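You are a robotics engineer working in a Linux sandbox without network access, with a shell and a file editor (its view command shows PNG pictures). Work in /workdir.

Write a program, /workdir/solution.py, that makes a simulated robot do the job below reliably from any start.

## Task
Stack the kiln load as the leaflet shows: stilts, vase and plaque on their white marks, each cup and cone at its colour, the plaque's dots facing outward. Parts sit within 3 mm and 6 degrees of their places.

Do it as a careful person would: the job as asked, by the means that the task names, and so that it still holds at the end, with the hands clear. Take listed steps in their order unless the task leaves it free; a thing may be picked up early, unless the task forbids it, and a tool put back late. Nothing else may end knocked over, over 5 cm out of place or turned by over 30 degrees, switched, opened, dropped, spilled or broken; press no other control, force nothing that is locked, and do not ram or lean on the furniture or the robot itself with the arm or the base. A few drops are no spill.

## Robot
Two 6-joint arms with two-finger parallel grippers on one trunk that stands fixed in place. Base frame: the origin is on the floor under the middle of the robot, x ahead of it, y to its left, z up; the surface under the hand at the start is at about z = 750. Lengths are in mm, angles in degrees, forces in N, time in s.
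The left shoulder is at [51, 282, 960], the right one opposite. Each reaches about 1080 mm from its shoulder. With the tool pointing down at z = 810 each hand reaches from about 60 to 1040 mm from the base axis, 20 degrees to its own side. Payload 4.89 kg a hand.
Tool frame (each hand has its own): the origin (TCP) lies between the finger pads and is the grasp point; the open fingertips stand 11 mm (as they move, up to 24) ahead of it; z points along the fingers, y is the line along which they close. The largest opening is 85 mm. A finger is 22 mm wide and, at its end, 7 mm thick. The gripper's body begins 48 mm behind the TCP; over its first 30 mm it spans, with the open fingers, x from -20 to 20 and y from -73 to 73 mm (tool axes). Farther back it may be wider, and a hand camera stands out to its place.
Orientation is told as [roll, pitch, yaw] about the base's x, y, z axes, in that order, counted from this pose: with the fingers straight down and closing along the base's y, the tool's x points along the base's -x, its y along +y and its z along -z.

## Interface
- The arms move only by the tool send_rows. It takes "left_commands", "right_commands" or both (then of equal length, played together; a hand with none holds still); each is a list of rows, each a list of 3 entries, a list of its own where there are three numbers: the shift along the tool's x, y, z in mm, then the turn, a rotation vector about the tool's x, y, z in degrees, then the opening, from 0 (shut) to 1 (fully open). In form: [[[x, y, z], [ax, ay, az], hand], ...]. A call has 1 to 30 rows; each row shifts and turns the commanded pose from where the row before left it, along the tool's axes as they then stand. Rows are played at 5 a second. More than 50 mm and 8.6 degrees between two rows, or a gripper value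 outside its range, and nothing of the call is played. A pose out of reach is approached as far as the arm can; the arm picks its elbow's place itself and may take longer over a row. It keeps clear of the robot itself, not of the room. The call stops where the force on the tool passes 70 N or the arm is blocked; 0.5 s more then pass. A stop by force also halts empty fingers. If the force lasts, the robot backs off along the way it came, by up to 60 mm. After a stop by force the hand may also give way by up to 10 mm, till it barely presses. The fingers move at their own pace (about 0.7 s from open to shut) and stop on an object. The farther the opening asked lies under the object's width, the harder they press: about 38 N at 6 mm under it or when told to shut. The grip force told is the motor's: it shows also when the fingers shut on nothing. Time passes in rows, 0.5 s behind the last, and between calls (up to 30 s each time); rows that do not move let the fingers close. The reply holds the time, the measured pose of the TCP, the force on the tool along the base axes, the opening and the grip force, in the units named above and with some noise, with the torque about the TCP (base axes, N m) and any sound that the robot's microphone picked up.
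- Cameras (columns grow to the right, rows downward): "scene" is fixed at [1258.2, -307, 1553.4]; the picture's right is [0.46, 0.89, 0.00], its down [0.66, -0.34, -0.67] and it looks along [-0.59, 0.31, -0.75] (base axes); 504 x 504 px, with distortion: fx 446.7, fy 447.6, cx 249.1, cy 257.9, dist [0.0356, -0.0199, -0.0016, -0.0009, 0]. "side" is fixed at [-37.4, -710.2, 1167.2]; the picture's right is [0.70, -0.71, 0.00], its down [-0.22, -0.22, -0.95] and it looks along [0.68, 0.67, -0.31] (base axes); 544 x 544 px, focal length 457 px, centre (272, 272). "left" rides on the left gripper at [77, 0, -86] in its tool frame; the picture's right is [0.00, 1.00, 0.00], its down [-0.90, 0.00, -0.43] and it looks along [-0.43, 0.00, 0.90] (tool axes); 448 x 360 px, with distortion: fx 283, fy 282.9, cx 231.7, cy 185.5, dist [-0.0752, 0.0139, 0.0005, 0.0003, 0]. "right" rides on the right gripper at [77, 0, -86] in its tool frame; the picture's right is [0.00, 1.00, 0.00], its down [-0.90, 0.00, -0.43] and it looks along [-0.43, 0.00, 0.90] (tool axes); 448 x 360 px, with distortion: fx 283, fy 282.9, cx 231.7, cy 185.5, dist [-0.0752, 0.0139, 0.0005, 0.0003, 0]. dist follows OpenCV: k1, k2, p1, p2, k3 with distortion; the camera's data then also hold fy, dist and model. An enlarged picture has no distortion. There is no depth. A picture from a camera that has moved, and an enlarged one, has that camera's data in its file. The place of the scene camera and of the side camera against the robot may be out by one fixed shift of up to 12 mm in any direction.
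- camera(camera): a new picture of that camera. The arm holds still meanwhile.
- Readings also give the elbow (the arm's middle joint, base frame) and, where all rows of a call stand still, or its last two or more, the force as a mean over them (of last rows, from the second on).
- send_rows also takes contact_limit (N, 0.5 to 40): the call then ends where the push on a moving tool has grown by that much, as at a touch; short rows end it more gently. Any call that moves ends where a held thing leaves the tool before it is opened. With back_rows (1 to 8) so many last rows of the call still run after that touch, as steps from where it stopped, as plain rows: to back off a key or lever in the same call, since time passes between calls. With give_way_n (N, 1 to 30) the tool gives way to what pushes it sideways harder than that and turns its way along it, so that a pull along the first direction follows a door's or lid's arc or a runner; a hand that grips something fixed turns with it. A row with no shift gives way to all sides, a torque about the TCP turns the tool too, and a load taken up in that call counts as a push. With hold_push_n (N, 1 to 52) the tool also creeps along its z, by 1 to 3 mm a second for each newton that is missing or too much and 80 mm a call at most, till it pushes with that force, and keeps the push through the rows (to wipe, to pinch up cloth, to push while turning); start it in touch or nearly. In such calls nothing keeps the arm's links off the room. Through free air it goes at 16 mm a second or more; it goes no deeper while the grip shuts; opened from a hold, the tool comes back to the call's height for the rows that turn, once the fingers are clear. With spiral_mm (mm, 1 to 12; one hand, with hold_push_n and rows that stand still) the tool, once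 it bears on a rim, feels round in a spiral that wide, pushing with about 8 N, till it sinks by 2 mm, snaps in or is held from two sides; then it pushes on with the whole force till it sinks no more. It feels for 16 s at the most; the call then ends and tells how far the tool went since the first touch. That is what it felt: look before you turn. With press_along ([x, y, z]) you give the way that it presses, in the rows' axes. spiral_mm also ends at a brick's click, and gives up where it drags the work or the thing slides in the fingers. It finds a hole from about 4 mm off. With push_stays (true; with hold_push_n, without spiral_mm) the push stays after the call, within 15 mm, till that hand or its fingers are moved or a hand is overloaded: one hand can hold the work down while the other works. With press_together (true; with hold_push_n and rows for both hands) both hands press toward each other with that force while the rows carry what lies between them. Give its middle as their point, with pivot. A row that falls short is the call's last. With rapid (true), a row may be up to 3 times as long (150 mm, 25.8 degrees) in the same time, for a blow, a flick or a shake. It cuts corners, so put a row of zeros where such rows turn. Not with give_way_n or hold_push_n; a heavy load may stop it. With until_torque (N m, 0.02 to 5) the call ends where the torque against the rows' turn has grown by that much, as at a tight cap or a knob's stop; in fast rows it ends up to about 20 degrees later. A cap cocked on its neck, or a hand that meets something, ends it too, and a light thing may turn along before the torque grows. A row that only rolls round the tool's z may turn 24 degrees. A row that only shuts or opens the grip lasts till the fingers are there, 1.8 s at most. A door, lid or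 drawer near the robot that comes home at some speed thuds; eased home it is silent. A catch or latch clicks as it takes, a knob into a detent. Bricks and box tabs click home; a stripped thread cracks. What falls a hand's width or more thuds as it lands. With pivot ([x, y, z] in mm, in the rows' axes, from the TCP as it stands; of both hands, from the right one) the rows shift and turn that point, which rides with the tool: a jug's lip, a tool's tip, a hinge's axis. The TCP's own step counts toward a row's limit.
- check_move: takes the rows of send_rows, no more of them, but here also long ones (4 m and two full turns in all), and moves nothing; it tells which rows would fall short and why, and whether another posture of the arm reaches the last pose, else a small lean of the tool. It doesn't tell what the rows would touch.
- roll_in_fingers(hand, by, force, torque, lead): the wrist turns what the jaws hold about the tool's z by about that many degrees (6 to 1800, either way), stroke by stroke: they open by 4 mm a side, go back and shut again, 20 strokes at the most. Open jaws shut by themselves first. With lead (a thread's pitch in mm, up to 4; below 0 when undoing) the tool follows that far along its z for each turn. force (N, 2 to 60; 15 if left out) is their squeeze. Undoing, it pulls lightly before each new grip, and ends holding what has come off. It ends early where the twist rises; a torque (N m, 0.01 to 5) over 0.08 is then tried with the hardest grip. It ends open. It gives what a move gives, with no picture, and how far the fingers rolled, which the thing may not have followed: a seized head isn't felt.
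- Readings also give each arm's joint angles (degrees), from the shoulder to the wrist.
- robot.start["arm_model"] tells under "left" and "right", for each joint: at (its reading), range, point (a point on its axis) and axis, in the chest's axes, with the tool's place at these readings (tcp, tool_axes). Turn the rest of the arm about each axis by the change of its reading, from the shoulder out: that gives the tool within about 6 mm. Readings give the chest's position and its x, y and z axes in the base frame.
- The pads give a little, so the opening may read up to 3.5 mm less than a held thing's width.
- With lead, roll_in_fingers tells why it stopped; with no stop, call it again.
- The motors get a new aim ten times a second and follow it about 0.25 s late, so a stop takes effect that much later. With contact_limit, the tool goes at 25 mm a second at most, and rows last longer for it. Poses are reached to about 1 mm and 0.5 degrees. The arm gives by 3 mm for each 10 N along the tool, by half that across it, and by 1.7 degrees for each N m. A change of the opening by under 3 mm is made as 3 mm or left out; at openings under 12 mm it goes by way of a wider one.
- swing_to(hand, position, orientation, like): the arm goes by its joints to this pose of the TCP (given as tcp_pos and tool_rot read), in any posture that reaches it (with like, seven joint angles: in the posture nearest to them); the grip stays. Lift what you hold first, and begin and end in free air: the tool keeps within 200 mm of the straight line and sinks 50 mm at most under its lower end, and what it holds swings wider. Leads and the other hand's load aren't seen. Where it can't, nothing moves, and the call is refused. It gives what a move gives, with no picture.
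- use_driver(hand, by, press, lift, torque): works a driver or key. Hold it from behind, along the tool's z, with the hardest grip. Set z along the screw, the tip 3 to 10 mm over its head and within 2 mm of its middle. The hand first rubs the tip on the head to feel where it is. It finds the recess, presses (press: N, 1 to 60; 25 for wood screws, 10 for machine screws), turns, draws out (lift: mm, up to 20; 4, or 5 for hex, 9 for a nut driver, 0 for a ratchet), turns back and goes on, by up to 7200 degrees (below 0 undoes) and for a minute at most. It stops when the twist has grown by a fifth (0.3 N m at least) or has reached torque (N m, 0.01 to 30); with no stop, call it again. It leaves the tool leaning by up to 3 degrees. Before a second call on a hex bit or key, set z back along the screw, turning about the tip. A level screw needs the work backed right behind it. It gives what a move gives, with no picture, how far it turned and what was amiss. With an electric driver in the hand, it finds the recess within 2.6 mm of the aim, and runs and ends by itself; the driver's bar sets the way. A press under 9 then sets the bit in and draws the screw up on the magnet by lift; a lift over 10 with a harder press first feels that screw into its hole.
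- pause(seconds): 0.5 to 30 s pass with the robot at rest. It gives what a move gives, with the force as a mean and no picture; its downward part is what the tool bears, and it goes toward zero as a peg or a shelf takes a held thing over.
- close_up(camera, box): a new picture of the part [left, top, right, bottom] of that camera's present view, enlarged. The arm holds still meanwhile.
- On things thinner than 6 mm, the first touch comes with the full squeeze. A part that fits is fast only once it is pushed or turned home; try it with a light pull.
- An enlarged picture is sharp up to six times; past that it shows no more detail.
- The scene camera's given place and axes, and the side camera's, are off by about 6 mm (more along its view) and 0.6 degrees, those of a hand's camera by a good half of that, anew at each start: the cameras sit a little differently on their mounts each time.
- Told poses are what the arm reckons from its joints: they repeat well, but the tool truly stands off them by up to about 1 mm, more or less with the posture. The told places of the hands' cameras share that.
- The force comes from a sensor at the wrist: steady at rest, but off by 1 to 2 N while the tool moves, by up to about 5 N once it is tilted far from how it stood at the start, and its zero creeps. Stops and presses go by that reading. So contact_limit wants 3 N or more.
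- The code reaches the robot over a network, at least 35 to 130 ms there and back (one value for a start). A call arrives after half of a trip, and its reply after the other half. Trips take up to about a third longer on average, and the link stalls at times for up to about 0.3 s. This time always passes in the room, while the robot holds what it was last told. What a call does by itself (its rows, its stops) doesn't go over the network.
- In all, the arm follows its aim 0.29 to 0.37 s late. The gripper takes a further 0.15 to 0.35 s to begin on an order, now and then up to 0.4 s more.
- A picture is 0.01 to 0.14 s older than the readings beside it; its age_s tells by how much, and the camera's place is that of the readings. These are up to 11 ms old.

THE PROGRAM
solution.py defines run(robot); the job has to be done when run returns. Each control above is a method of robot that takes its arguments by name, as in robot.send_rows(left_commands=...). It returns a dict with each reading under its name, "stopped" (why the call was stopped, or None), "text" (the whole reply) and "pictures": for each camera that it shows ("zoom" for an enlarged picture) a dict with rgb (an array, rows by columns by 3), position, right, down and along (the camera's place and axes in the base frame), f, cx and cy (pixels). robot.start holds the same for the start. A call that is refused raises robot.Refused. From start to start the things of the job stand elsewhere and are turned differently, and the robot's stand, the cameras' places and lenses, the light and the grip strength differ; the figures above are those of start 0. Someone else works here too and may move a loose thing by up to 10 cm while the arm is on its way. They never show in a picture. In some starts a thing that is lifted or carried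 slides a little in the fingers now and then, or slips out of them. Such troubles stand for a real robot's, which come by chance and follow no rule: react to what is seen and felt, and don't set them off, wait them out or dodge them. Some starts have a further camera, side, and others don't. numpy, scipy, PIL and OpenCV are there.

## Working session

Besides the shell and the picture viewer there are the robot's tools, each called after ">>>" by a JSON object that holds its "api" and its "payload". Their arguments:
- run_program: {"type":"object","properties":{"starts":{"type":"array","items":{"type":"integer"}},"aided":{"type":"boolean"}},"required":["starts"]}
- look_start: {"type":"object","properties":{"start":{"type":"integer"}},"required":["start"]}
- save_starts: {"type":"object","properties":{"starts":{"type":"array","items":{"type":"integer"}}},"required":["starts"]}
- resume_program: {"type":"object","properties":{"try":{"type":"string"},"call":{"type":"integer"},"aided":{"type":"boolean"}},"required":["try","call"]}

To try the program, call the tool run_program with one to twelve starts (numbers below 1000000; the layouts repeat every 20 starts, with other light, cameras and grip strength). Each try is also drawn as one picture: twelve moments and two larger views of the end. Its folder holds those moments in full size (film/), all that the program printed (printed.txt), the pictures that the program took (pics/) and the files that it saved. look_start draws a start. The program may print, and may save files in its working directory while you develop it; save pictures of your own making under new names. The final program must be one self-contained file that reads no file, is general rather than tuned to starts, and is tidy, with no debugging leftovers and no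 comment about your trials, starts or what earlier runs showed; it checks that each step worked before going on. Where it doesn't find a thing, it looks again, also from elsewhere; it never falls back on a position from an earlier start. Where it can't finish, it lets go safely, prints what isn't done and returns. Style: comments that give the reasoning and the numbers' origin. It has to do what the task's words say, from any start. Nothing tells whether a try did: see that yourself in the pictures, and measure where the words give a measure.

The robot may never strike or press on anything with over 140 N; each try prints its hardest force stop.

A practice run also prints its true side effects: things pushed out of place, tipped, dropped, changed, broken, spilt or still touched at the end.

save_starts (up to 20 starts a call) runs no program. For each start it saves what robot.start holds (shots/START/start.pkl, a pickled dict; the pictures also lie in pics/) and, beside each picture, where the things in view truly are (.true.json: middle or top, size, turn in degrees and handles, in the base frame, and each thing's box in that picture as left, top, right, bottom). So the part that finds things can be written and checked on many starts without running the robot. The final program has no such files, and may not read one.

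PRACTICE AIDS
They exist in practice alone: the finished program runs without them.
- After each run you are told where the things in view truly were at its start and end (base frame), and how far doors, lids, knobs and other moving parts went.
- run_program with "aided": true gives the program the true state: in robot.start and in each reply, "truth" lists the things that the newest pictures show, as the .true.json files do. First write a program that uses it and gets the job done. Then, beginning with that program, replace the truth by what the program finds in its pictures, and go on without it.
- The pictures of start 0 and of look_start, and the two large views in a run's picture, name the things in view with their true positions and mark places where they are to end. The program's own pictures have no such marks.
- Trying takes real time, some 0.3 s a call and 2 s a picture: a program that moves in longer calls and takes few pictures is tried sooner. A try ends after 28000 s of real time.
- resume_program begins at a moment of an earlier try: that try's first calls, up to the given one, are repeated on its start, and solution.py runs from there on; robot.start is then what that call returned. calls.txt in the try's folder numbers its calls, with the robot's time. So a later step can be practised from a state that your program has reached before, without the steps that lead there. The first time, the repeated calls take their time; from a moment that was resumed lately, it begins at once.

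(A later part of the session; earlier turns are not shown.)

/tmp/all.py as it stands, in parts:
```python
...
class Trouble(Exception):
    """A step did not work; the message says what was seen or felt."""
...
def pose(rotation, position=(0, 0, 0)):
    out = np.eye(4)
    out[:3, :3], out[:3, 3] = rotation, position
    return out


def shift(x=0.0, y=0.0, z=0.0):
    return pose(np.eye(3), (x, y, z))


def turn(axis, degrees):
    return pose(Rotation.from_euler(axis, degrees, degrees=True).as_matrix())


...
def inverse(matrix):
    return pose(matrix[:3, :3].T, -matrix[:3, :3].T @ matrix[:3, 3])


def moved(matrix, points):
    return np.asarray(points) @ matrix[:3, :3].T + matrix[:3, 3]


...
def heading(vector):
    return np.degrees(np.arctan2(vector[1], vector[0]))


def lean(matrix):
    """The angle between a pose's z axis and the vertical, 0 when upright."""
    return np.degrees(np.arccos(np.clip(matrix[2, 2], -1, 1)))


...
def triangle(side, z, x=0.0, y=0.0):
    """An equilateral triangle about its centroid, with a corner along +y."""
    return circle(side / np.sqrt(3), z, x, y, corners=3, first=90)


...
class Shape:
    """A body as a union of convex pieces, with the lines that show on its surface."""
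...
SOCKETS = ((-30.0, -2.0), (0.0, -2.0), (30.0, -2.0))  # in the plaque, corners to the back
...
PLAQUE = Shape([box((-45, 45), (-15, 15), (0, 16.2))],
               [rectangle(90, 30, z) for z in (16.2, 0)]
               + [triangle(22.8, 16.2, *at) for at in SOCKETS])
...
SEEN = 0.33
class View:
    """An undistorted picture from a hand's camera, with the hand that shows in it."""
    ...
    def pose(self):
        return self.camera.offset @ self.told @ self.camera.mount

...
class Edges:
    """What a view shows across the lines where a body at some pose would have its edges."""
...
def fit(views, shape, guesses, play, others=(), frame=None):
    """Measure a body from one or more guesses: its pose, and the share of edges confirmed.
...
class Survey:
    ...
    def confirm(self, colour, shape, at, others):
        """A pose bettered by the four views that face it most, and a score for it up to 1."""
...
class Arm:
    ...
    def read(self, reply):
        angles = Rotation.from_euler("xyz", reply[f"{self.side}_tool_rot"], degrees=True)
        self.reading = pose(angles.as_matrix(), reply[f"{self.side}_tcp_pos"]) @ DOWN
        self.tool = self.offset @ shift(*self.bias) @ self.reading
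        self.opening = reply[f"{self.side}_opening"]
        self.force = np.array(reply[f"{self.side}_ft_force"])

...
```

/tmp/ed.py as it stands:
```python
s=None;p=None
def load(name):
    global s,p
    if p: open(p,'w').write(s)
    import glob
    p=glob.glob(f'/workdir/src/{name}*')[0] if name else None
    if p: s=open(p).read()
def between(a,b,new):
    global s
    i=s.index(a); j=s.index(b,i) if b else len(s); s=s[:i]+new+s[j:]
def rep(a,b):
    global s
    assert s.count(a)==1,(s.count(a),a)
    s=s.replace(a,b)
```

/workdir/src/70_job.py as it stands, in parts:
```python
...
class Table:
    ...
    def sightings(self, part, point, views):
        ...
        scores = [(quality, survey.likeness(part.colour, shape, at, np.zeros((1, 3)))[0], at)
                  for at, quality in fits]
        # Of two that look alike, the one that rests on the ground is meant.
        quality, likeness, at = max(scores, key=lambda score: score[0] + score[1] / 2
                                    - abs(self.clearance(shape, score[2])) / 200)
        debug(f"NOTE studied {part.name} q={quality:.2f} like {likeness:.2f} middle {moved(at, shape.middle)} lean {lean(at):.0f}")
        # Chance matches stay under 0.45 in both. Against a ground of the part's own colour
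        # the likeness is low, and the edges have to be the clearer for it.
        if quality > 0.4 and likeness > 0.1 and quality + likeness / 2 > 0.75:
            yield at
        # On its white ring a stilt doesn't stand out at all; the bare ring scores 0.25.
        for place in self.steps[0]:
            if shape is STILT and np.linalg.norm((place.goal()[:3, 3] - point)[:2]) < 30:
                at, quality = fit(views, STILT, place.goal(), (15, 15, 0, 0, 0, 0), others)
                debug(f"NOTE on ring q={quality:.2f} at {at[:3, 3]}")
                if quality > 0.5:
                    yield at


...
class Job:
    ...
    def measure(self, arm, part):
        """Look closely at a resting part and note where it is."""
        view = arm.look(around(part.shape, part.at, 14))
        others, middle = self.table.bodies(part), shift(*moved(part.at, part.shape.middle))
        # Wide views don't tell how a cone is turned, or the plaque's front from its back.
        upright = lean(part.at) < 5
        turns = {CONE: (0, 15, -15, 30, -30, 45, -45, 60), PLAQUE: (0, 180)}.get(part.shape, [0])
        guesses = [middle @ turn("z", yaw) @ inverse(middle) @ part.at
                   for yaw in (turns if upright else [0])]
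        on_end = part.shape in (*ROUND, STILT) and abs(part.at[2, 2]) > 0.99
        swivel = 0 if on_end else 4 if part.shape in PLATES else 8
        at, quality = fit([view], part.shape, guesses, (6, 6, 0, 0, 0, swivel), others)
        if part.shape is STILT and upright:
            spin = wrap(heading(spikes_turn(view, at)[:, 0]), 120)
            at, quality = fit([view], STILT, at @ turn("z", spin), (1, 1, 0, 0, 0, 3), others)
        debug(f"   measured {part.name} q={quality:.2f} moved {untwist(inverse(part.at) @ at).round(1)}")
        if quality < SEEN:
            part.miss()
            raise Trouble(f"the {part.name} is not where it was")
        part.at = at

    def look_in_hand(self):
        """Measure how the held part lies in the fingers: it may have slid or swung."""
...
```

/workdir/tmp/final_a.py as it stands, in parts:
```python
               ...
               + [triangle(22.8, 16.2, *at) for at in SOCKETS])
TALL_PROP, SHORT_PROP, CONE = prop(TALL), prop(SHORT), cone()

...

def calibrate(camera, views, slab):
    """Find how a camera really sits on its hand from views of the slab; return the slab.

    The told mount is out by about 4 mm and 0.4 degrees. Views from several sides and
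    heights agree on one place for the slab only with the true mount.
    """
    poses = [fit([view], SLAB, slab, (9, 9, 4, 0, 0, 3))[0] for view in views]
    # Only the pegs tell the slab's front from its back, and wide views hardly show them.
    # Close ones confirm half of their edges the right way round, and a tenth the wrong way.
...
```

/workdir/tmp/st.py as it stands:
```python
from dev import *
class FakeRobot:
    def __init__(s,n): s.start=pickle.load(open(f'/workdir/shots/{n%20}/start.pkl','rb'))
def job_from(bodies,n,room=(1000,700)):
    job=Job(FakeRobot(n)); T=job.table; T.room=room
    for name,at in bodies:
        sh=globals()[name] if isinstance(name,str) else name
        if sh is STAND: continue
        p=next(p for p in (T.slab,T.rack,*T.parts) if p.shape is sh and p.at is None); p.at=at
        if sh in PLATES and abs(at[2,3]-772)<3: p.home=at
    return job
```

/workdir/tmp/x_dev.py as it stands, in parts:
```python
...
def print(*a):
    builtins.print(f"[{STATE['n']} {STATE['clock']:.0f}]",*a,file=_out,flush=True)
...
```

```bash
cd /workdir/tmp && cat q2.py dev.py; cat reg.py; cat fa.py; ls -la ../runs | tail -30; du -sh ../runs; df -h /workdir | tail -1; free -m
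```

```text
# usage: q2.py run partname n_last : redo a study
from st import *
def redo(run,items):
    V,c=loadlog(run)
    for name,n in items:
        vs=[v for v in V if v.tag=='circle_around' and n-5<=v.e['n']<=n][-3:]
        prev=[v for v in V if v.e['fits'] and v.e['n']<n]
        nxt=[v for v in V if v.e['fits'] and v.e['n']>n]
        f=(prev[-1] if prev else nxt[0]).e['fits'][-1]
        A=sum(np.eye(3)-np.outer(d,d) for d in [ray(v) for v in vs]); b=sum((np.eye(3)-np.outer(ray(v),ray(v)))@v.pose[:3,3] for v in vs); pt=np.linalg.solve(A,b)
        f=nxt[0].e['fits'][-1] if nxt else f
        sh=[p for p in Table().parts if p.name==name][0].shape
        O=f['others']+[(f['shape'],f['at'])]
        job=job_from([o for o in O if o[0] and not(globals()[o[0]] is sh and (sh is not STILT or 1))],int(run.split('start')[1])); T=job.table
        for pl,col in zip(T.cups,('pink','blue')): pl.colour=col
        part=[p for p in T.parts if p.name==name][0]
        # the point that the views face
        A=sum(np.eye(3)-np.outer(d,d) for d in [ray(v) for v in vs]); b=sum((np.eye(3)-np.outer(ray(v),ray(v)))@v.pose[:3,3] for v in vs)
        pt=np.linalg.solve(A,b); t0=time.time()
        key={'tall prop':'tall','short prop':'short'}.get(name,name.split()[0])
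        tr=min((t for t in vs[0].e['truth'] if key in t['name']),key=lambda t:np.linalg.norm(t['centre']-pt))
        print(run,n,'point',pt.round(),'true',tr['centre'],tr['yaw'],tr['tilt'])
        for at in T.sightings(part,pt,vs): print('   ->',moved(at,part.shape.middle),'axis',heading(at[:2,2]).round(),lean(at).round(),round(time.time()-t0,1))
def ray(v):
    d=v.pose[:3,:3]@np.r_[(v.size/2-v.centre)/v.f,1]; return d/np.linalg.norm(d)
if __name__=='__main__':
    redo('024_start19',[('tall prop',n) for n in (71,223,367,374,380,670,773,859,1083,761,1030)])
    redo('024_start16',[('stilt',n) for n in (136,188,246,304,480,123,239,409)])
    redo('024_start15',[('vase',n) for n in (347,369,443,464)]+[('yellow cone',571)])
import sys,glob,re,time,pickle; sys.path.insert(0,'/workdir/tmp')
from io0 import load, pack, plane
from truth import truth
for _f in sorted(glob.glob('/workdir/src/[0-9]*.py')): exec(compile(open(_f).read(),_f,'exec'))
debug=print
np.set_printoptions(precision=2,suppress=True,linewidth=160)
class Cam:
    def __init__(s): s.mount=np.eye(4); s.wood=(0.14,0.3); s.offset=np.eye(4); s.told_mount=NOM; s.reading=None
_s=pickle.load(open('/workdir/shots/0/start.pkl','rb'))
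NOM=np.array([[0,-0.9031,-0.4294,77],[1,0,0,0],[0,-0.4294,0.9031,-86],[0,0,0,1.]])
def mkview(f,cam,opening=85):
    p=load(f)
    if 'dist' in p:
        K=np.array([[p['f'],0,p['cx']],[0,p['fy'],p['cy']],[0,0,1]]); K2=K.copy(); K2[1,1]=p['f']
        p['rgb']=cv2.undistort(p['rgb'],K,p['dist'],None,K2)
    return View(p,cam,opening)
def survey(s,run='006'):
    cams={'left':Cam(),'right':Cam()}; V=[]
    for f in sorted(glob.glob(f'/workdir/runs/{run}_start{s}/pics/*t.png')):
        if '/000_' in f: continue
        V.append(mkview(f,cams['left' if 'left' in f else 'right']))
    for c in cams.values(): c.wood=commonest_chroma([v for v in V if v.camera is c])
    return V
def draw(view,bodies,scale=1,hand=False,others=()):
    im=cv2.resize(np.uint8(view.rgb[:,:,::-1]),None,fx=scale,fy=scale,interpolation=cv2.INTER_CUBIC)
    for shape,at in bodies:
        e=Edges(view,shape,at,others,1)
        if not len(e.points): continue
        off,w=e.nearest(1.5)
        for p,o,ww in zip(e.pixels,off,w):
            cv2.circle(im,np.int32(((p+0.5)*scale-0.5)*16),14,(0,255,0) if ww>0.4 and abs(o)<1.5 else (0,0,255),-1,cv2.LINE_AA,4)
    if hand:
        for l in view.outline(view.hand,view.tool):
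            cv2.polylines(im,[np.int32(view.project(moved(view.tool,l))*scale)],True,(255,255,0),1)
    return im
def show(at): return f"({at[0,3]:.2f},{at[1,3]:.2f},{at[2,3]:.2f}|{heading(at[:3,0]):.1f} lean {lean(at):.1f})"
def loadlog(d):
    cams={'left':Cam(),'right':Cam()}; V=[]
    for e in pickle.load(open(f'/workdir/runs/{d}/log.pkl','rb')):
        t=e['told']; p=dict(rgb=e['rgb'],f=e['f'],cx=e['c'][0],cy=e['c'][1],right=t[:3,0],down=t[:3,1],along=t[:3,2],position=t[:3,3])
        v=View(p,cams[e['side']],e['opening']); v.tag=e['tag']; v.side=e['side']; v.e=e; V.append(v)
        for k in ('mount','offset','told_mount','wood'):
            if k in e: setattr(cams[e['side']],k,e[k])
    return V,cams
from q2 import *
cv2.setNumThreads(1)
part_no=int(sys.argv[1]); out=[]
runs=[d for d in sorted(glob.glob('/workdir/runs/02[0-8]_start*')) if glob.glob(d+'/log.pkl')][part_no::2]
for d in runs:
    items=[(m[2],int(m[1])) for l in open(d+'/log.txt') if (m:=re.match(r'\[(\d+) \d+\] NOTE studied (.*) q=([\d\.]+)',l)) and float(m[3])>0.5 and 'cone' not in m[2]]
    if not items: continue
    run=d.split('/')[-1]; V,c=loadlog(run)
    for name,n in items:
      try:
        vs=[v for v in V if v.tag=='circle_around' and n-5<=v.e['n']<=n][-3:]
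        nxt=[v for v in V if v.e['fits'] and v.e['n']>n]; prev=[v for v in V if v.e['fits'] and v.e['n']<n]
        f=(nxt[0] if nxt else prev[-1]).e['fits'][-1]
        shape=[p for p in Table().parts if p.name==name][0].shape
        A=sum(np.eye(3)-np.outer(d_,d_) for d_ in [ray(v) for v in vs]); b=sum((np.eye(3)-np.outer(ray(v),ray(v)))@v.pose[:3,3] for v in vs); point=np.linalg.solve(A,b)
        key={'tall prop':'tall','short prop':'short'}.get(name,name)
        tr=min((t for t in vs[0].e['truth'] if key in t['name']),key=lambda t:np.linalg.norm(t['centre']-point))
        if np.linalg.norm((tr['centre']-point)[:2])>45: continue
        O=[o for o in f['others']+[(f['shape'],f['at'])] if o[0] and not(globals()[o[0]] is shape and (np.linalg.norm(o[1][:2,3]-point[:2])<70 or shape in(VASE,PLAQUE)))]
        job=job_from(O,int(run.split('start')[1])); T=job.table
        for pl,col in zip(T.cups,('pink','blue')): pl.colour=col
        part=[p for p in T.parts if p.name==name][0]; views=vs
        survey,others=T.survey(views),T.bodies()
        tilts=[np.eye(4)]+[turn(axis,angle) for axis in "xy" for angle in(-18,18)]
        foot=*point[:2],max(T.ground(point[:2])-32,TABLE)
        found=survey.guesses(part.colour,shape,all_around(shape,sum(RESTS[shape],[]),tilts),foot,18,range(0,37,6))
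        guesses=[at for rank,(_,at) in enumerate(found) if rank<30 or lean(at)<1]
        at,_=fit(views,shape,guesses,(3,3,4,9,9,9),others)
        ends=[at]+[at@shift(z=z)@turn(axis,180)@shift(z=-z) for axis in "xyz" for z in {shape.middle[2],shape.pieces[0][:,2].max()/2}]
        C=[]
        for end in ends:
            at,q=fit(views,shape,end,(2,2,2,3,3,3),others)
            C.append(dict(at=at,q=q,like=survey.likeness(part.colour,shape,at,np.zeros((1,3)))[0],clear=T.clearance(shape,at),n=sum(len(Edges(v,shape,at,others,1).points) for v in views),lean=lean(at),mid=moved(at,shape.middle)))
        out.append(dict(run=run,n=n,name=name,tr=tr,C=C))
      except Exception as e: print(run,n,name,repr(e))
    pickle.dump(out,open(f'reg{part_no}.pkl','wb'))
from st import *
V,c=loadlog('028_start116')
wide=V[:12]; slab,_=find_flat(wide,SLAB,TABLE); room=room_limits(wide,slab); print('room',room)
v=[v for v in V if v.e['n']==141][0]; print(show(v.e['tool']))
w=[v for v in V if v.e['n']>141 and v.e['fits'] and v.tag=='measure'][0]; f=w.e['fits'][0]
job=job_from(f['others']+[('CUP',f['guess'])],16,room); arm=job.arms[0]; arm.aim=v.e['tool']; part=[p for p in job.table.parts if p.at is f['guess']][0]
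for y in (0,):
    obstacles=job.table.obstacles(part)
    pick=job.pick; got=[]
    job.pick=lambda p,g:(got.append(job.plan(p,g)),None)[1]
    job.set_aside(part)
    a,g,goal=[x for x in got if x][0]; tool=part.at@g.tool; lift=58
    ab=shift(z=lift/2)@tool@shift(z=-lift/2); arm.grip=g.opening
    P=[arm.aim]
    for t in (*job.overhead(arm,ab),ab): P+=arm.route(P[-1],t,48)
    for i,t in enumerate(P):
        b,s,r,j=arm.posture(t)
        if i%3==0 or i>len(P)-6: print(i,t[:3,3].round(),t[:3,2].round(2),'bear',round(b),'roll',round(r),j.round().tolist())
m=job.arms[0].robot.start['arm_model']['left']; print({k:np.round(v,1).tolist() if not isinstance(v,str) else v for k,v in m.items()})
drwxr-xr-x   4 agent agent 4096 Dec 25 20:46 026_start15
drwxr-xr-x   4 agent agent 4096 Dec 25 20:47 026_start16
drwxr-xr-x   4 agent agent 4096 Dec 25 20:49 026_start19
drwxr-xr-x   4 agent agent 4096 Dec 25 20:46 026_start35
drwxr-xr-x   4 agent agent 4096 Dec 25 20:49 026_start36
drwxr-xr-x   4 agent agent 4096 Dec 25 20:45 026_start39
drwxr-xr-x   4 agent agent 4096 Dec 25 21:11 027_start100
drwxr-xr-x   4 agent agent 4096 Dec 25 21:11 027_start101
drwxr-xr-x   4 agent agent 4096 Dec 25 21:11 027_start102
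drwxr-xr-x   4 agent agent 4096 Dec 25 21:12 027_start103
drwxr-xr-x   4 agent agent 4096 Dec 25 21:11 027_start104
drwxr-xr-x   4 agent agent 4096 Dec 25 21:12 027_start105
drwxr-xr-x   4 agent agent 4096 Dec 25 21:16 027_start106
drwxr-xr-x   4 agent agent 4096 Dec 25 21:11 027_start107
drwxr-xr-x   4 agent agent 4096 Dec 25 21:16 027_start108
drwxr-xr-x   4 agent agent 4096 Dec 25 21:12 027_start109
drwxr-xr-x   4 agent agent 4096 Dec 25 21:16 027_start110
drwxr-xr-x   4 agent agent 4096 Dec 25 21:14 027_start112
drwxr-xr-x   4 agent agent 4096 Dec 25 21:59 028_start108
drwxr-xr-x   4 agent agent 4096 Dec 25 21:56 028_start111
drwxr-xr-x   4 agent agent 4096 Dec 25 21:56 028_start113
drwxr-xr-x   4 agent agent 4096 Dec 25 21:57 028_start114
drwxr-xr-x   4 agent agent 4096 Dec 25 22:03 028_start115
drwxr-xr-x   4 agent agent 4096 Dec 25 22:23 028_start116
drwxr-xr-x   4 agent agent 4096 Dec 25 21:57 028_start117
drwxr-xr-x   4 agent agent 4096 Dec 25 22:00 028_start118
drwxr-xr-x   4 agent agent 4096 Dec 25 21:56 028_start119
drwxr-xr-x   4 agent agent 4096 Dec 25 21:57 028_start120
drwxr-xr-x   4 agent agent 4096 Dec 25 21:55 028_start121
drwxr-xr-x   4 agent agent 4096 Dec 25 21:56 028_start122
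12G	../runs
/dev/vda        252G   13G   69G  16% /
               total        used        free      shared  buff/cache   available
Mem:            3984         296        3749          13         124        3687
Swap:              0           0           0
```

```bash
cd /workdir/tmp && cat > rm.py <<'EOF'
from q2 import *
import resource; resource.setrlimit(resource.RLIMIT_AS,(3<<30,3<<30))
cv2.setNumThreads(1)
def loadsome(d,keep):
    cams={'left':Cam(),'right':Cam()}; V=[]
    for e in pickle.load(open(f'/workdir/runs/{d}/log.pkl','rb')):
        for k in ('mount','offset','told_mount','wood'):
            if k in e: setattr(cams[e['side']],k,e[k])
        if not keep(e): continue
        t=e['told']; p=dict(rgb=e['rgb'],f=e['f'],cx=e['c'][0],cy=e['c'][1],right=t[:3,0],down=t[:3,1],along=t[:3,2],position=t[:3,3])
        v=View(p,cams[e['side']],e['opening']); v.tag=e['tag']; v.side=e['side']; v.e=e; V.append(v)
    return V
RIMS=Shape([np.vstack([triangle(22.8,z,*at) for z in (16.1,16.2)]) for at in SOCKETS])
def scores(views,at,others):
    middle=shift(*PLAQUE.middle)
    ends=[at]+[at@middle@turn(axis,180)@inverse(middle) for axis in "xyz"]
    return ' '.join(f"[{lean(e):3.0f} ax{heading(e[:2,2]):4.0f} {fit(views,RIMS,e,(1,1,0,0,0,0),[*others,(PLAQUE,e)])[1]:.2f} n{sum(len(Edges(v,RIMS,e,[*others,(PLAQUE,e)],1).points) for v in views):3}]" for e in ends)
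if __name__=='__main__':
  D=pickle.load(open('reg0.pkl','rb'))+pickle.load(open('reg1.pkl','rb'))
  for d in D:
    if d['name']!='plaque': continue
    n=d['n']; vs=loadsome(d['run'],lambda e:e['tag']=='circle_around' and n-5<=e['n']<=n)[-3:]
    print(d['run'],n,d['tr']['tilt'],scores(vs,max(d['C'],key=lambda c:c['q'])['at'],[]),flush=True)
  for run in ('028_start116','028_start108','028_start113','028_start120','025_start16','026_start16','028_start118'):
    for v in loadsome(run,lambda e:e['tag']=='measure' and e['fits'] and e['fits'][0]['shape']=='PLAQUE'):
        f=v.e['fits'][0]
        tr=[t for t in v.e['truth'] if 'plaque' in t['name']]
        print(run,v.e['n'],tr and tr[0]['tilt'],scores([v],f['at'],[(globals()[n],a) for n,a in f['others']]),flush=True)
EOF
timeout 550 python3 rm.py
```

```text
025_start16 431 90 [ 89 ax  -1 0.00 n  0] [ 91 ax 179 0.00 n225] [ 91 ax 179 0.29 n228] [ 89 ax  -1 0.00 n  0]
025_start16 453 90 [ 90 ax 122 0.54 n150] [ 90 ax -58 0.43 n 66] [ 90 ax -58 0.19 n 66] [ 90 ax 122 0.00 n150]
025_start16 502 90 [ 90 ax -31 0.42 n 63] [ 90 ax 149 0.51 n150] [ 90 ax 149 0.21 n150] [ 90 ax -31 0.47 n 63]
025_start16 553 0 [180 ax -96 0.00 n  0] [  0 ax  84 0.59 n219] [  0 ax  84 0.10 n219] [180 ax -96 0.00 n  0]
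025_start16 575 90 [ 90 ax  29 0.82 n 63] [ 90 ax-151 0.22 n150] [ 90 ax-151 0.14 n150] [ 90 ax  29 0.74 n 63]
028_start116 447 0 [180 ax  23 0.00 n  0] [  0 ax-157 0.73 n212] [  0 ax-157 0.07 n216] [180 ax  23 0.00 n  0]
028_start116 469 90 [ 90 ax  29 0.53 n 63] [ 90 ax-151 0.00 n147] [ 90 ax-151 0.63 n147] [ 90 ax  29 0.55 n 63]
028_start116 518 90 [ 90 ax -29 0.88 n 63] [ 90 ax 151 0.61 n147] [ 90 ax 151 0.22 n147] [ 90 ax -29 0.88 n 63]
028_start116 405 0 [  0 ax   0 0.79 n 90] [180 ax-146 0.00 n  0] [180 ax -56 0.00 n  0] [  0 ax   0 0.06 n 90]
028_start116 407 0 [  0 ax   0 0.79 n 90] [180 ax-146 0.00 n  0] [180 ax -56 0.00 n  0] [  0 ax   0 0.08 n 90]
028_start116 449 0 [180 ax  23 0.00 n  0] [  0 ax-157 0.66 n 81] [  0 ax-157 0.06 n 81] [180 ax  23 0.00 n  0]
028_start116 471 90 [ 90 ax  30 0.08 n126] [ 90 ax-150 0.00 n  0] [ 90 ax-150 0.00 n  0] [ 90 ax  30 0.08 n126]
028_start116 522 90 [ 90 ax -30 0.00 n 96] [ 90 ax 150 0.00 n  0] [ 90 ax 150 0.00 n  0] [ 90 ax -30 0.00 n 96]
028_start116 536 180 [  0 ax   0 0.05 n 90] [180 ax 120 0.00 n  0] [180 ax-150 0.00 n  0] [  0 ax   0 0.05 n 90]
028_start116 538 180 [  0 ax   0 0.06 n 90] [180 ax 120 0.00 n  0] [180 ax-150 0.00 n  0] [  0 ax   0 0.05 n 90]
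028_start116 553 180 [  0 ax   0 0.07 n 99] [180 ax-180 0.00 n  0] [180 ax -90 0.00 n  0] [  0 ax   0 0.07 n 99]
028_start108 250 0 [  0 ax   0 0.66 n 96] [180 ax 178 0.00 n  0] [180 ax -92 0.00 n  0] [  0 ax   0 0.11 n 96]
028_start108 252 0 [  0 ax   0 0.59 n 99] [180 ax 178 0.00 n  0] [180 ax -92 0.00 n  0] [  0 ax   0 0.10 n 99]
028_start108 267 0 [  0 ax   0 0.58 n 99] [180 ax-180 0.00 n  0] [180 ax -90 0.00 n  0] [  0 ax   0 0.12 n 99]
028_start108 337 0 [  0 ax   0 0.84 n 54] [180 ax-179 0.00 n  0] [180 ax -89 0.00 n  0] [  0 ax   0 0.40 n 56]
028_start108 352 0 [  0 ax   0 0.84 n 36] [180 ax-180 0.00 n  0] [180 ax -90 0.00 n  0] [  0 ax   0 0.30 n 54]
028_start113 241 0 [  0 ax   0 0.72 n 90] [180 ax-115 0.00 n  0] [180 ax -25 0.00 n  0] [  0 ax   0 0.08 n 90]
028_start113 243 0 [  0 ax   0 0.78 n 90] [180 ax-115 0.00 n  0] [180 ax -25 0.00 n  0] [  0 ax   0 0.08 n 90]
028_start113 258 0 [  0 ax   0 0.51 n 99] [180 ax-180 0.00 n  0] [180 ax -90 0.00 n  0] [  0 ax   0 0.08 n 99]
028_start113 267 0 [  0 ax   0 0.56 n 99] [180 ax-180 0.00 n  0] [180 ax -90 0.00 n  0] [  0 ax   0 0.09 n 99]
028_start113 282 0 [  0 ax   0 0.55 n 99] [180 ax 180 0.00 n  0] [180 ax -90 0.00 n  0] [  0 ax   0 0.07 n 99]
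028_start120 260 0 [  0 ax   0 0.55 n 93] [180 ax 149 0.00 n  0] [180 ax-121 0.00 n  0] [  0 ax   0 0.11 n 93]
028_start120 262 0 [  0 ax   0 0.61 n 93] [180 ax 149 0.00 n  0] [180 ax-121 0.00 n  0] [  0 ax   0 0.11 n 93]
028_start120 277 0 [  0 ax   0 0.69 n 99] [180 ax 180 0.00 n  0] [180 ax -90 0.00 n  0] [  0 ax   0 0.07 n 99]
028_start120 345 0 [  0 ax   0 0.81 n 66] [180 ax 180 0.00 n  0] [180 ax -90 0.00 n  0] [  0 ax   0 0.29 n 62]
028_start120 360 0 [  0 ax   0 0.84 n 61] [180 ax 180 0.00 n  0] [180 ax -90 0.00 n  0] [  0 ax   0 0.29 n 65]
025_start16 384 0 [  0 ax   0 0.83 n 90] [180 ax-147 0.00 n  0] [180 ax -57 0.00 n  0] [  0 ax   0 0.07 n 90]
025_start16 386 0 [  0 ax   0 0.82 n 90] [180 ax-147 0.00 n  0] [180 ax -57 0.00 n  0] [  0 ax   0 0.08 n 90]
025_start16 433 90 [ 89 ax  -1 0.00 n  6] [ 91 ax 179 0.96 n 27] [ 91 ax 179 0.95 n 12] [ 89 ax  -1 0.00 n  0]
025_start16 455 90 [ 90 ax 122 0.00 n 93] [ 90 ax -58 0.00 n  0] [ 90 ax -58 0.00 n  0] [ 90 ax 122 0.08 n 93]
025_start16 505 90 [ 90 ax -31 0.07 n114] [ 90 ax 149 0.00 n  0] [ 90 ax 149 0.00 n  0] [ 90 ax -31 0.06 n114]
025_start16 556 0 [180 ax -96 0.00 n  0] [  0 ax  84 0.64 n 99] [  0 ax  84 0.09 n 99] [180 ax -96 0.00 n  0]
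025_start16 578 90 [ 90 ax  29 0.66 n114] [ 90 ax-151 0.00 n  0] [ 90 ax-151 0.00 n  0] [ 90 ax  29 0.16 n114]
025_start16 592 0 [  0 ax   0 0.92 n 99] [180 ax-120 0.00 n  0] [180 ax -30 0.00 n  0] [  0 ax   0 0.12 n 99]
025_start16 594 0 [  0 ax   0 0.82 n 90] [180 ax-120 0.00 n  0] [180 ax -30 0.00 n  0] [  0 ax   0 0.09 n 90]
025_start16 609 0 [  0 ax   0 0.61 n 96] [180 ax 179 0.00 n  0] [180 ax -91 0.00 n  0] [  0 ax   0 0.12 n 99]
025_start16 695 0 [  0 ax   0 0.60 n 70] [180 ax 178 0.00 n  0] [180 ax -92 0.00 n  0] [  0 ax   0 0.27 n 67]
025_start16 710 0 [  0 ax   0 0.67 n 70] [180 ax 179 0.00 n  0] [180 ax -91 0.00 n  0] [  0 ax   0 0.20 n 66]
026_start16 239 0 [  0 ax   0 0.80 n 90] [180 ax-146 0.00 n  0] [180 ax -56 0.00 n  0] [  0 ax   0 0.07 n 90]
026_start16 241 0 [  0 ax   0 0.80 n 90] [180 ax-146 0.00 n  0] [180 ax -56 0.00 n  0] [  0 ax   0 0.08 n 90]
026_start16 256 0 [  0 ax   0 0.63 n 99] [180 ax-180 0.00 n  0] [180 ax -90 0.00 n  0] [  0 ax   0 0.08 n 99]
026_start16 323 0 [  0 ax   0 0.72 n 52] [180 ax-180 0.00 n  0] [180 ax -90 0.00 n  0] [  0 ax   0 0.27 n 58]
026_start16 338 0 [  0 ax   0 0.81 n 63] [180 ax-180 0.00 n  0] [180 ax -90 0.00 n  0] [  0 ax   0 0.30 n 59]
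028_start118 243 0 [  0 ax   0 0.49 n 90] [180 ax 146 0.00 n  0] [180 ax-124 0.00 n  0] [  0 ax   0 0.07 n 90]
028_start118 245 0 [  0 ax   0 0.52 n 90] [180 ax 146 0.00 n  0] [180 ax-124 0.00 n  0] [  0 ax   0 0.08 n 90]
028_start118 260 0 [  0 ax   0 0.56 n 99] [180 ax-180 0.00 n  0] [180 ax -90 0.00 n  0] [  0 ax   0 0.05 n 99]
```

```bash
cd /workdir/tmp && cat > rm2.py <<'EOF'
from rm import *
def per(views,at,others):
    middle=shift(*PLAQUE.middle)
    ends=[at]+[at@middle@turn(axis,180)@inverse(middle) for axis in "xyz"]
    for e in ends:
        s=''
        for v in views:
            r=v.pose[:3,3]-moved(e,(0,0,16.2)); c=r@e[:3,2]/np.linalg.norm(r)
            if c>0: s+=f"  cos {c:.2f} q {fit([v],RIMS,e,(1,1,0,0,0,0),[*others,(PLAQUE,e)])[1]:.2f} n{len(Edges(v,RIMS,e,[*others,(PLAQUE,e)],1).points)}"
        print(f"     [{lean(e):3.0f} ax{heading(e[:2,2]):4.0f} xup {e[2,0]:.0f} yup {e[2,1]:.0f}]",s)
D=pickle.load(open('reg0.pkl','rb'))+pickle.load(open('reg1.pkl','rb')); ims=[]
for d in D:
    if d['name']!='plaque' or d['tr']['tilt']==0: continue
    n=d['n']; vs=loadsome(d['run'],lambda e:e['tag']=='circle_around' and n-5<=e['n']<=n)[-3:]
    print(d['run'],n,d['tr']['tilt']); per(vs,max(d['C'],key=lambda c:c['q'])['at'],[])
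    ims.append(np.hstack([cv2.resize(np.uint8(v.rgb[:,:,::-1]),None,fx=.6,fy=.6,interpolation=cv2.INTER_AREA) for v in vs]))
cv2.imwrite('o.png',np.hstack([np.vstack(ims[:3]),np.vstack(ims[3:6])]))
EOF
timeout 550 python3 rm2.py
```

```text
025_start16 431 90
     [ 89 ax  -1 xup 0 yup 1] 
     [ 91 ax 179 xup 0 yup -1]   cos 0.40 q 0.08 n84  cos 0.10 q 0.00 n66  cos 0.29 q 0.09 n75
     [ 91 ax 179 xup -0 yup 1]   cos 0.40 q 0.36 n84  cos 0.10 q 0.48 n66  cos 0.29 q 0.38 n78
     [ 89 ax  -1 xup -0 yup -1] 
025_start16 453 90
     [ 90 ax 122 xup 1 yup -0]   cos 0.19 q 0.58 n84  cos 0.40 q 0.51 n66
     [ 90 ax -58 xup 1 yup 0]   cos 0.25 q 0.43 n66
     [ 90 ax -58 xup -1 yup -0]   cos 0.25 q 0.19 n66
     [ 90 ax 122 xup -1 yup 0]   cos 0.19 q 0.53 n84  cos 0.40 q 0.00 n66
025_start16 502 90
     [ 90 ax -31 xup 1 yup 0]   cos 0.06 q 0.53 n63
     [ 90 ax 149 xup 1 yup -0]   cos 0.34 q 0.62 n84  cos 0.31 q 0.38 n66
     [ 90 ax 149 xup -1 yup 0]   cos 0.34 q 0.17 n84  cos 0.31 q 0.14 n66
     [ 90 ax -31 xup -1 yup -0]   cos 0.06 q 0.51 n63
025_start16 575 90
     [ 90 ax  29 xup -1 yup 0]   cos 0.03 q 0.82 n63
     [ 90 ax-151 xup -1 yup -0]   cos 0.35 q 0.09 n84  cos 0.29 q 0.40 n66
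     [ 90 ax-151 xup 1 yup 0]   cos 0.35 q 0.07 n84  cos 0.29 q 0.09 n66
     [ 90 ax  29 xup 1 yup -0]   cos 0.03 q 0.83 n63
028_start116 469 90
     [ 90 ax  29 xup -1 yup -0]   cos 0.04 q 0.63 n63
     [ 90 ax-151 xup -1 yup 0]   cos 0.32 q 0.00 n84  cos 0.28 q 0.00 n63
     [ 90 ax-151 xup 1 yup -0]   cos 0.32 q 0.64 n84  cos 0.28 q 0.62 n63
     [ 90 ax  29 xup 1 yup 0]   cos 0.04 q 0.67 n63
028_start116 518 90
     [ 90 ax -29 xup 1 yup 0]   cos 0.02 q 0.88 n63
     [ 90 ax 151 xup 1 yup -0]   cos 0.34 q 0.61 n84  cos 0.29 q 0.62 n63
     [ 90 ax 151 xup -1 yup 0]   cos 0.34 q 0.18 n84  cos 0.29 q 0.15 n63
     [ 90 ax -29 xup -1 yup -0]   cos 0.02 q 0.88 n63
```

View /workdir/tmp/o.png

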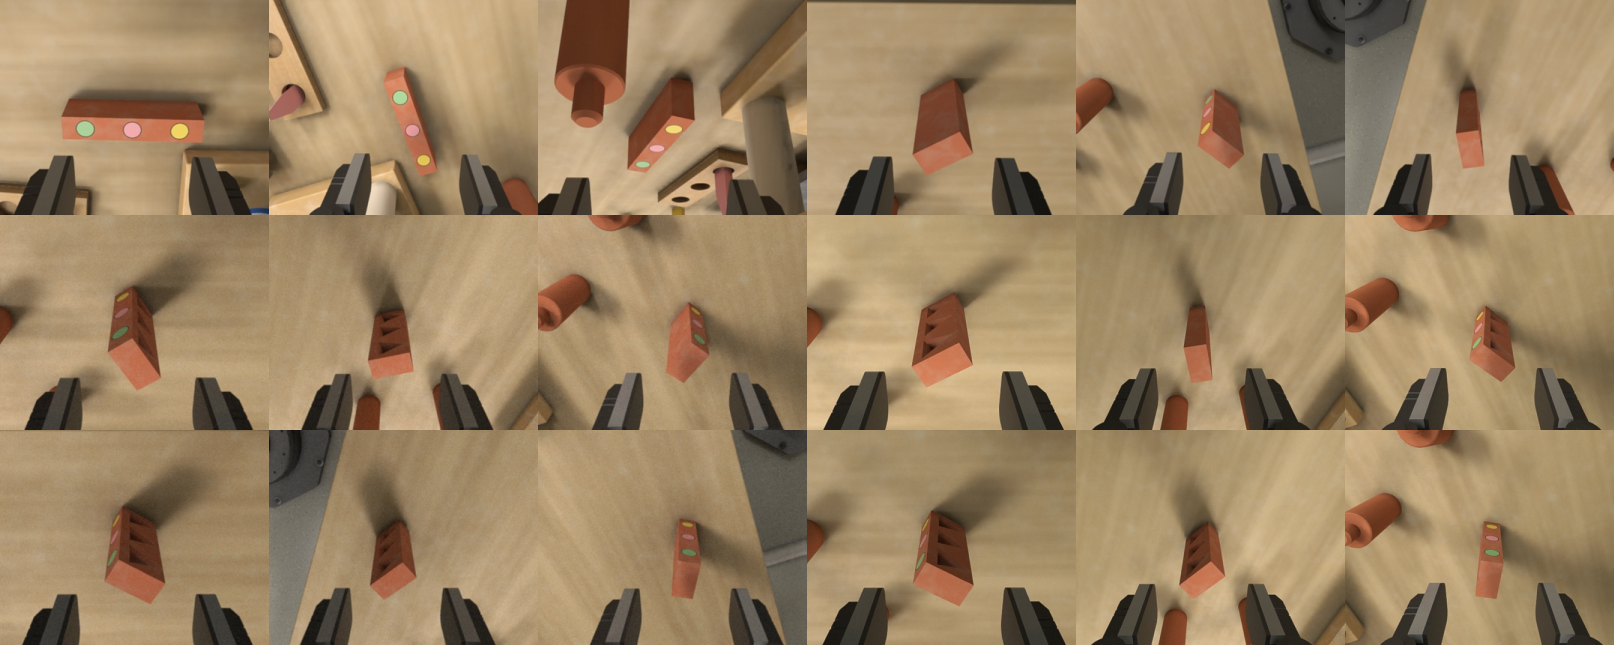

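```bash
cd /workdir && cp -r src src_v5 && python3 - <<'EOF'
exec(open('/tmp/ed.py').read())
load('20')
rep('''TALL_PROP, SHORT_PROP, CONE =''','''RIMS = Shape([np.vstack([triangle(22.8, z, *at) for z in (16.1, 16.2)]) for at in SOCKETS])
TALL_PROP, SHORT_PROP, CONE =''')
load('30')
rep('''def calibrate(camera''','''def plaque_end(views, at, others):
    """Of the four poses that give the plaque this outline, the one that its sockets confirm.

    Their rims show 0.35 to 0.9 of their edges and a plain face under 0.2. A face that is
    hidden, or seen from under 17 degrees where all lines run together, counts in between.
    """
    def confirmed(end):
        eyes = [moved(inverse(end), view.pose[:3, 3]) - (0, 0, PLAQUE.height) for view in views]
        facing = [view for view, eye in zip(views, eyes) if eye[2] > 0.3 * np.linalg.norm(eye)]
        others_too = [*others, (PLAQUE, end)]
        return facing and fit(facing, RIMS, end, (1, 1, 0, 0, 0, 0), others_too)[1] or 0.27

    middle = shift(*PLAQUE.middle)
    return max([at] + [at @ middle @ turn(axis, 180) @ inverse(middle) for axis in "xyz"],
               key=confirmed)


def calibrate(camera''')
load('70')
rep('''        if quality > 0.4 and likeness > 0.1 and quality + likeness / 2 > 0.75:
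            yield at
''','''        if quality > 0.4 and likeness > 0.1 and quality + likeness / 2 > 0.75:
            yield plaque_end(views, at, others) if shape is PLAQUE else at
''')
rep('''            raise Trouble(f"the {part.name} is not where it was")
        part.at = at

''','''            raise Trouble(f"the {part.name} is not where it was")
        part.at = plaque_end([view], at, others) if part.shape is PLAQUE else at

''')
load(None)
EOF
cd tmp && cat > rm3.py <<'EOF'
from rm import *
import rm
_f=fit
D=pickle.load(open('reg0.pkl','rb'))+pickle.load(open('reg1.pkl','rb'))
for d in D:
    if d['name']!='plaque': continue
    n=d['n']; vs=loadsome(d['run'],lambda e:e['tag']=='circle_around' and n-5<=e['n']<=n)[-3:]
    e=plaque_end(vs,max(d['C'],key=lambda c:c['q'])['at'],[])
    print(d['run'],n,d['tr']['tilt'],f"[{lean(e):3.0f} ax{heading(e[:2,2]):4.0f} xup {e[2,0]:.0f} yup {e[2,1]:.0f}]",flush=True)
lo=[]
for run in sorted(glob.glob('/workdir/runs/02[0-8]_start*')):
    if not glob.glob(run+'/log.pkl'): continue
    run=run.split('/')[-1]
    for v in loadsome(run,lambda e:e['tag']=='measure' and e['fits'] and e['fits'][0]['shape']=='PLAQUE'):
        f=v.e['fits'][0]; O=[(globals()[n],a) for n,a in f['others'] if n]
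        if f['q']<SEEN: continue
        tr=[t for t in v.e['truth'] if 'plaque' in t['name']]
        e=plaque_end([v],f['at'],O)
        q=fit([v],RIMS,e,(1,1,0,0,0,0),[*O,(PLAQUE,e)])[1]
        if not np.allclose(e,f['at']): print('CHANGED',run,v.e['n'],tr and tr[0]['tilt'],round(lean(f['at'])),round(lean(e)),round(q,2),flush=True)
        elif lean(e)<5: lo.append((round(q,2),run,v.e['n']))
print(len(lo),sorted(lo)[:12])
EOF
timeout 570 python3 rm3.py
```

```text
025_start16 431 90 [ 91 ax 179 xup -0 yup 1]
025_start16 453 90 [ 90 ax 122 xup 1 yup -0]
025_start16 502 90 [ 90 ax 149 xup 1 yup -0]
025_start16 553 0 [  0 ax  84 xup -0 yup -0]
025_start16 575 90 [ 90 ax  29 xup -1 yup 0]
028_start116 447 0 [  0 ax-157 xup 0 yup 0]
028_start116 469 90 [ 90 ax-151 xup 1 yup -0]
028_start116 518 90 [ 90 ax 151 xup 1 yup -0]
CHANGED 025_start1 396 0 180 0 0.78
CHANGED 025_start16 505 90 90 90 0.0
CHANGED 025_start16 556 0 180 0 0.64
CHANGED 028_start116 449 0 180 0 0.66
CHANGED 028_start116 536 180 0 180 0.0
CHANGED 028_start116 538 180 0 180 0.0
CHANGED 028_start116 553 180 0 180 0.0
155 [(np.float64(0.49), '025_start5', 414), (np.float64(0.49), '028_start118', 243), (np.float64(0.5), '022_start5', 244), (np.float64(0.5), '022_start5', 382), (np.float64(0.5), '025_start5', 412), (np.float64(0.51), '022_start5', 246), (np.float64(0.51), '028_start113', 258), (np.float64(0.52), '024_start0', 243), (np.float64(0.52), '024_start0', 245), (np.float64(0.52), '028_start118', 245), (np.float64(0.53), '024_start2', 377), (np.float64(0.53), '028_start119', 264)]
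```

```bash
cd /workdir/tmp && cat st.py; timeout 300 python3 fa.py
```

```text
from dev import *
class FakeRobot:
    def __init__(s,n): s.start=pickle.load(open(f'/workdir/shots/{n%20}/start.pkl','rb'))
def job_from(bodies,n,room=(1000,700)):
    job=Job(FakeRobot(n)); T=job.table; T.room=room
    for name,at in bodies:
        sh=globals()[name] if isinstance(name,str) else name
        if sh is STAND: continue
        p=next(p for p in (T.slab,T.rack,*T.parts) if p.shape is sh and p.at is None); p.at=at
        if sh in PLATES and abs(at[2,3]-772)<3: p.home=at
    return job
room (np.float64(1032.0), np.float64(598.0))
(526.37,426.44,896.23|-110.1 lean 175.2)
None
   plan left cost 11.3 lean 39 to 40 open 66
0 [526. 426. 896.] [ 0.03  0.08 -1.  ] bear 15 roll 55 [[520.0, 407.0, 1137.0], [424.0, 381.0, 1133.0], [388.0, 510.0, 1133.0]]
3 [529. 428. 896.] [ 0.01  0.02 -1.  ] bear 17 roll 46 [[527.0, 422.0, 1138.0], [432.0, 393.0, 1137.0], [393.0, 521.0, 1137.0]]
6 [539. 433. 896.] [-0.12 -0.1  -0.99] bear 19 roll 21 [[567.0, 457.0, 1135.0], [474.0, 424.0, 1150.0], [429.0, 550.0, 1150.0]]
9 [548. 438. 896.] [-0.31 -0.11 -0.95] bear 18 roll 1 [[622.0, 464.0, 1125.0], [532.0, 434.0, 1158.0], [491.0, 562.0, 1158.0]]
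12 [557. 443. 896.] [-0.49  0.02 -0.87] bear 14 roll -14 [[675.0, 438.0, 1107.0], [590.0, 417.0, 1155.0], [557.0, 546.0, 1155.0]]
15 [565. 447. 896.] [-0.58  0.23 -0.78] bear 9 roll -25 [[705.0, 392.0, 1086.0], [624.0, 378.0, 1142.0], [602.0, 511.0, 1142.0]]
16 [566. 448. 896.] [-0.58  0.26 -0.77] bear 9 roll -26 [[707.0, 386.0, 1083.0], [626.0, 373.0, 1140.0], [605.0, 506.0, 1140.0]]
17 [566. 448. 887.] [-0.58  0.26 -0.77] bear 9 roll -26 [[707.0, 386.0, 1074.0], [626.0, 373.0, 1131.0], [605.0, 506.0, 1131.0]]
18 [566. 448. 866.] [-0.58  0.26 -0.77] bear 9 roll -26 [[707.0, 386.0, 1053.0], [626.0, 373.0, 1110.0], [605.0, 506.0, 1110.0]]
19 [566. 448. 845.] [-0.58  0.26 -0.77] bear 9 roll -26 [[707.0, 386.0, 1032.0], [626.0, 373.0, 1089.0], [605.0, 506.0, 1089.0]]
20 [566. 448. 836.] [-0.58  0.26 -0.77] bear 9 roll -26 [[707.0, 386.0, 1023.0], [626.0, 373.0, 1080.0], [605.0, 506.0, 1080.0]]Traceback (most recent call last):
  File "/workdir/tmp/fa.py", line 19, in <module>
    m=job.arms[0].robot.start['arm_model']['left']; print({k:np.round(v,1).tolist() if not isinstance(v,str) else v for k,v in m.items()})
                                                             ~~~~~~~~^^^^^
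    return _wrapfunc(a, 'round', decimals=decimals, out=out)
    return _wrapit(obj, method, *args, **kwds)
    result = getattr(arr, method)(*args, **kwds)
numpy._core._exceptions._UFuncOutputCastingError: Cannot cast ufunc 'multiply' output from dtype('float64') to dtype('bool') with casting rule 'same_kind'
```

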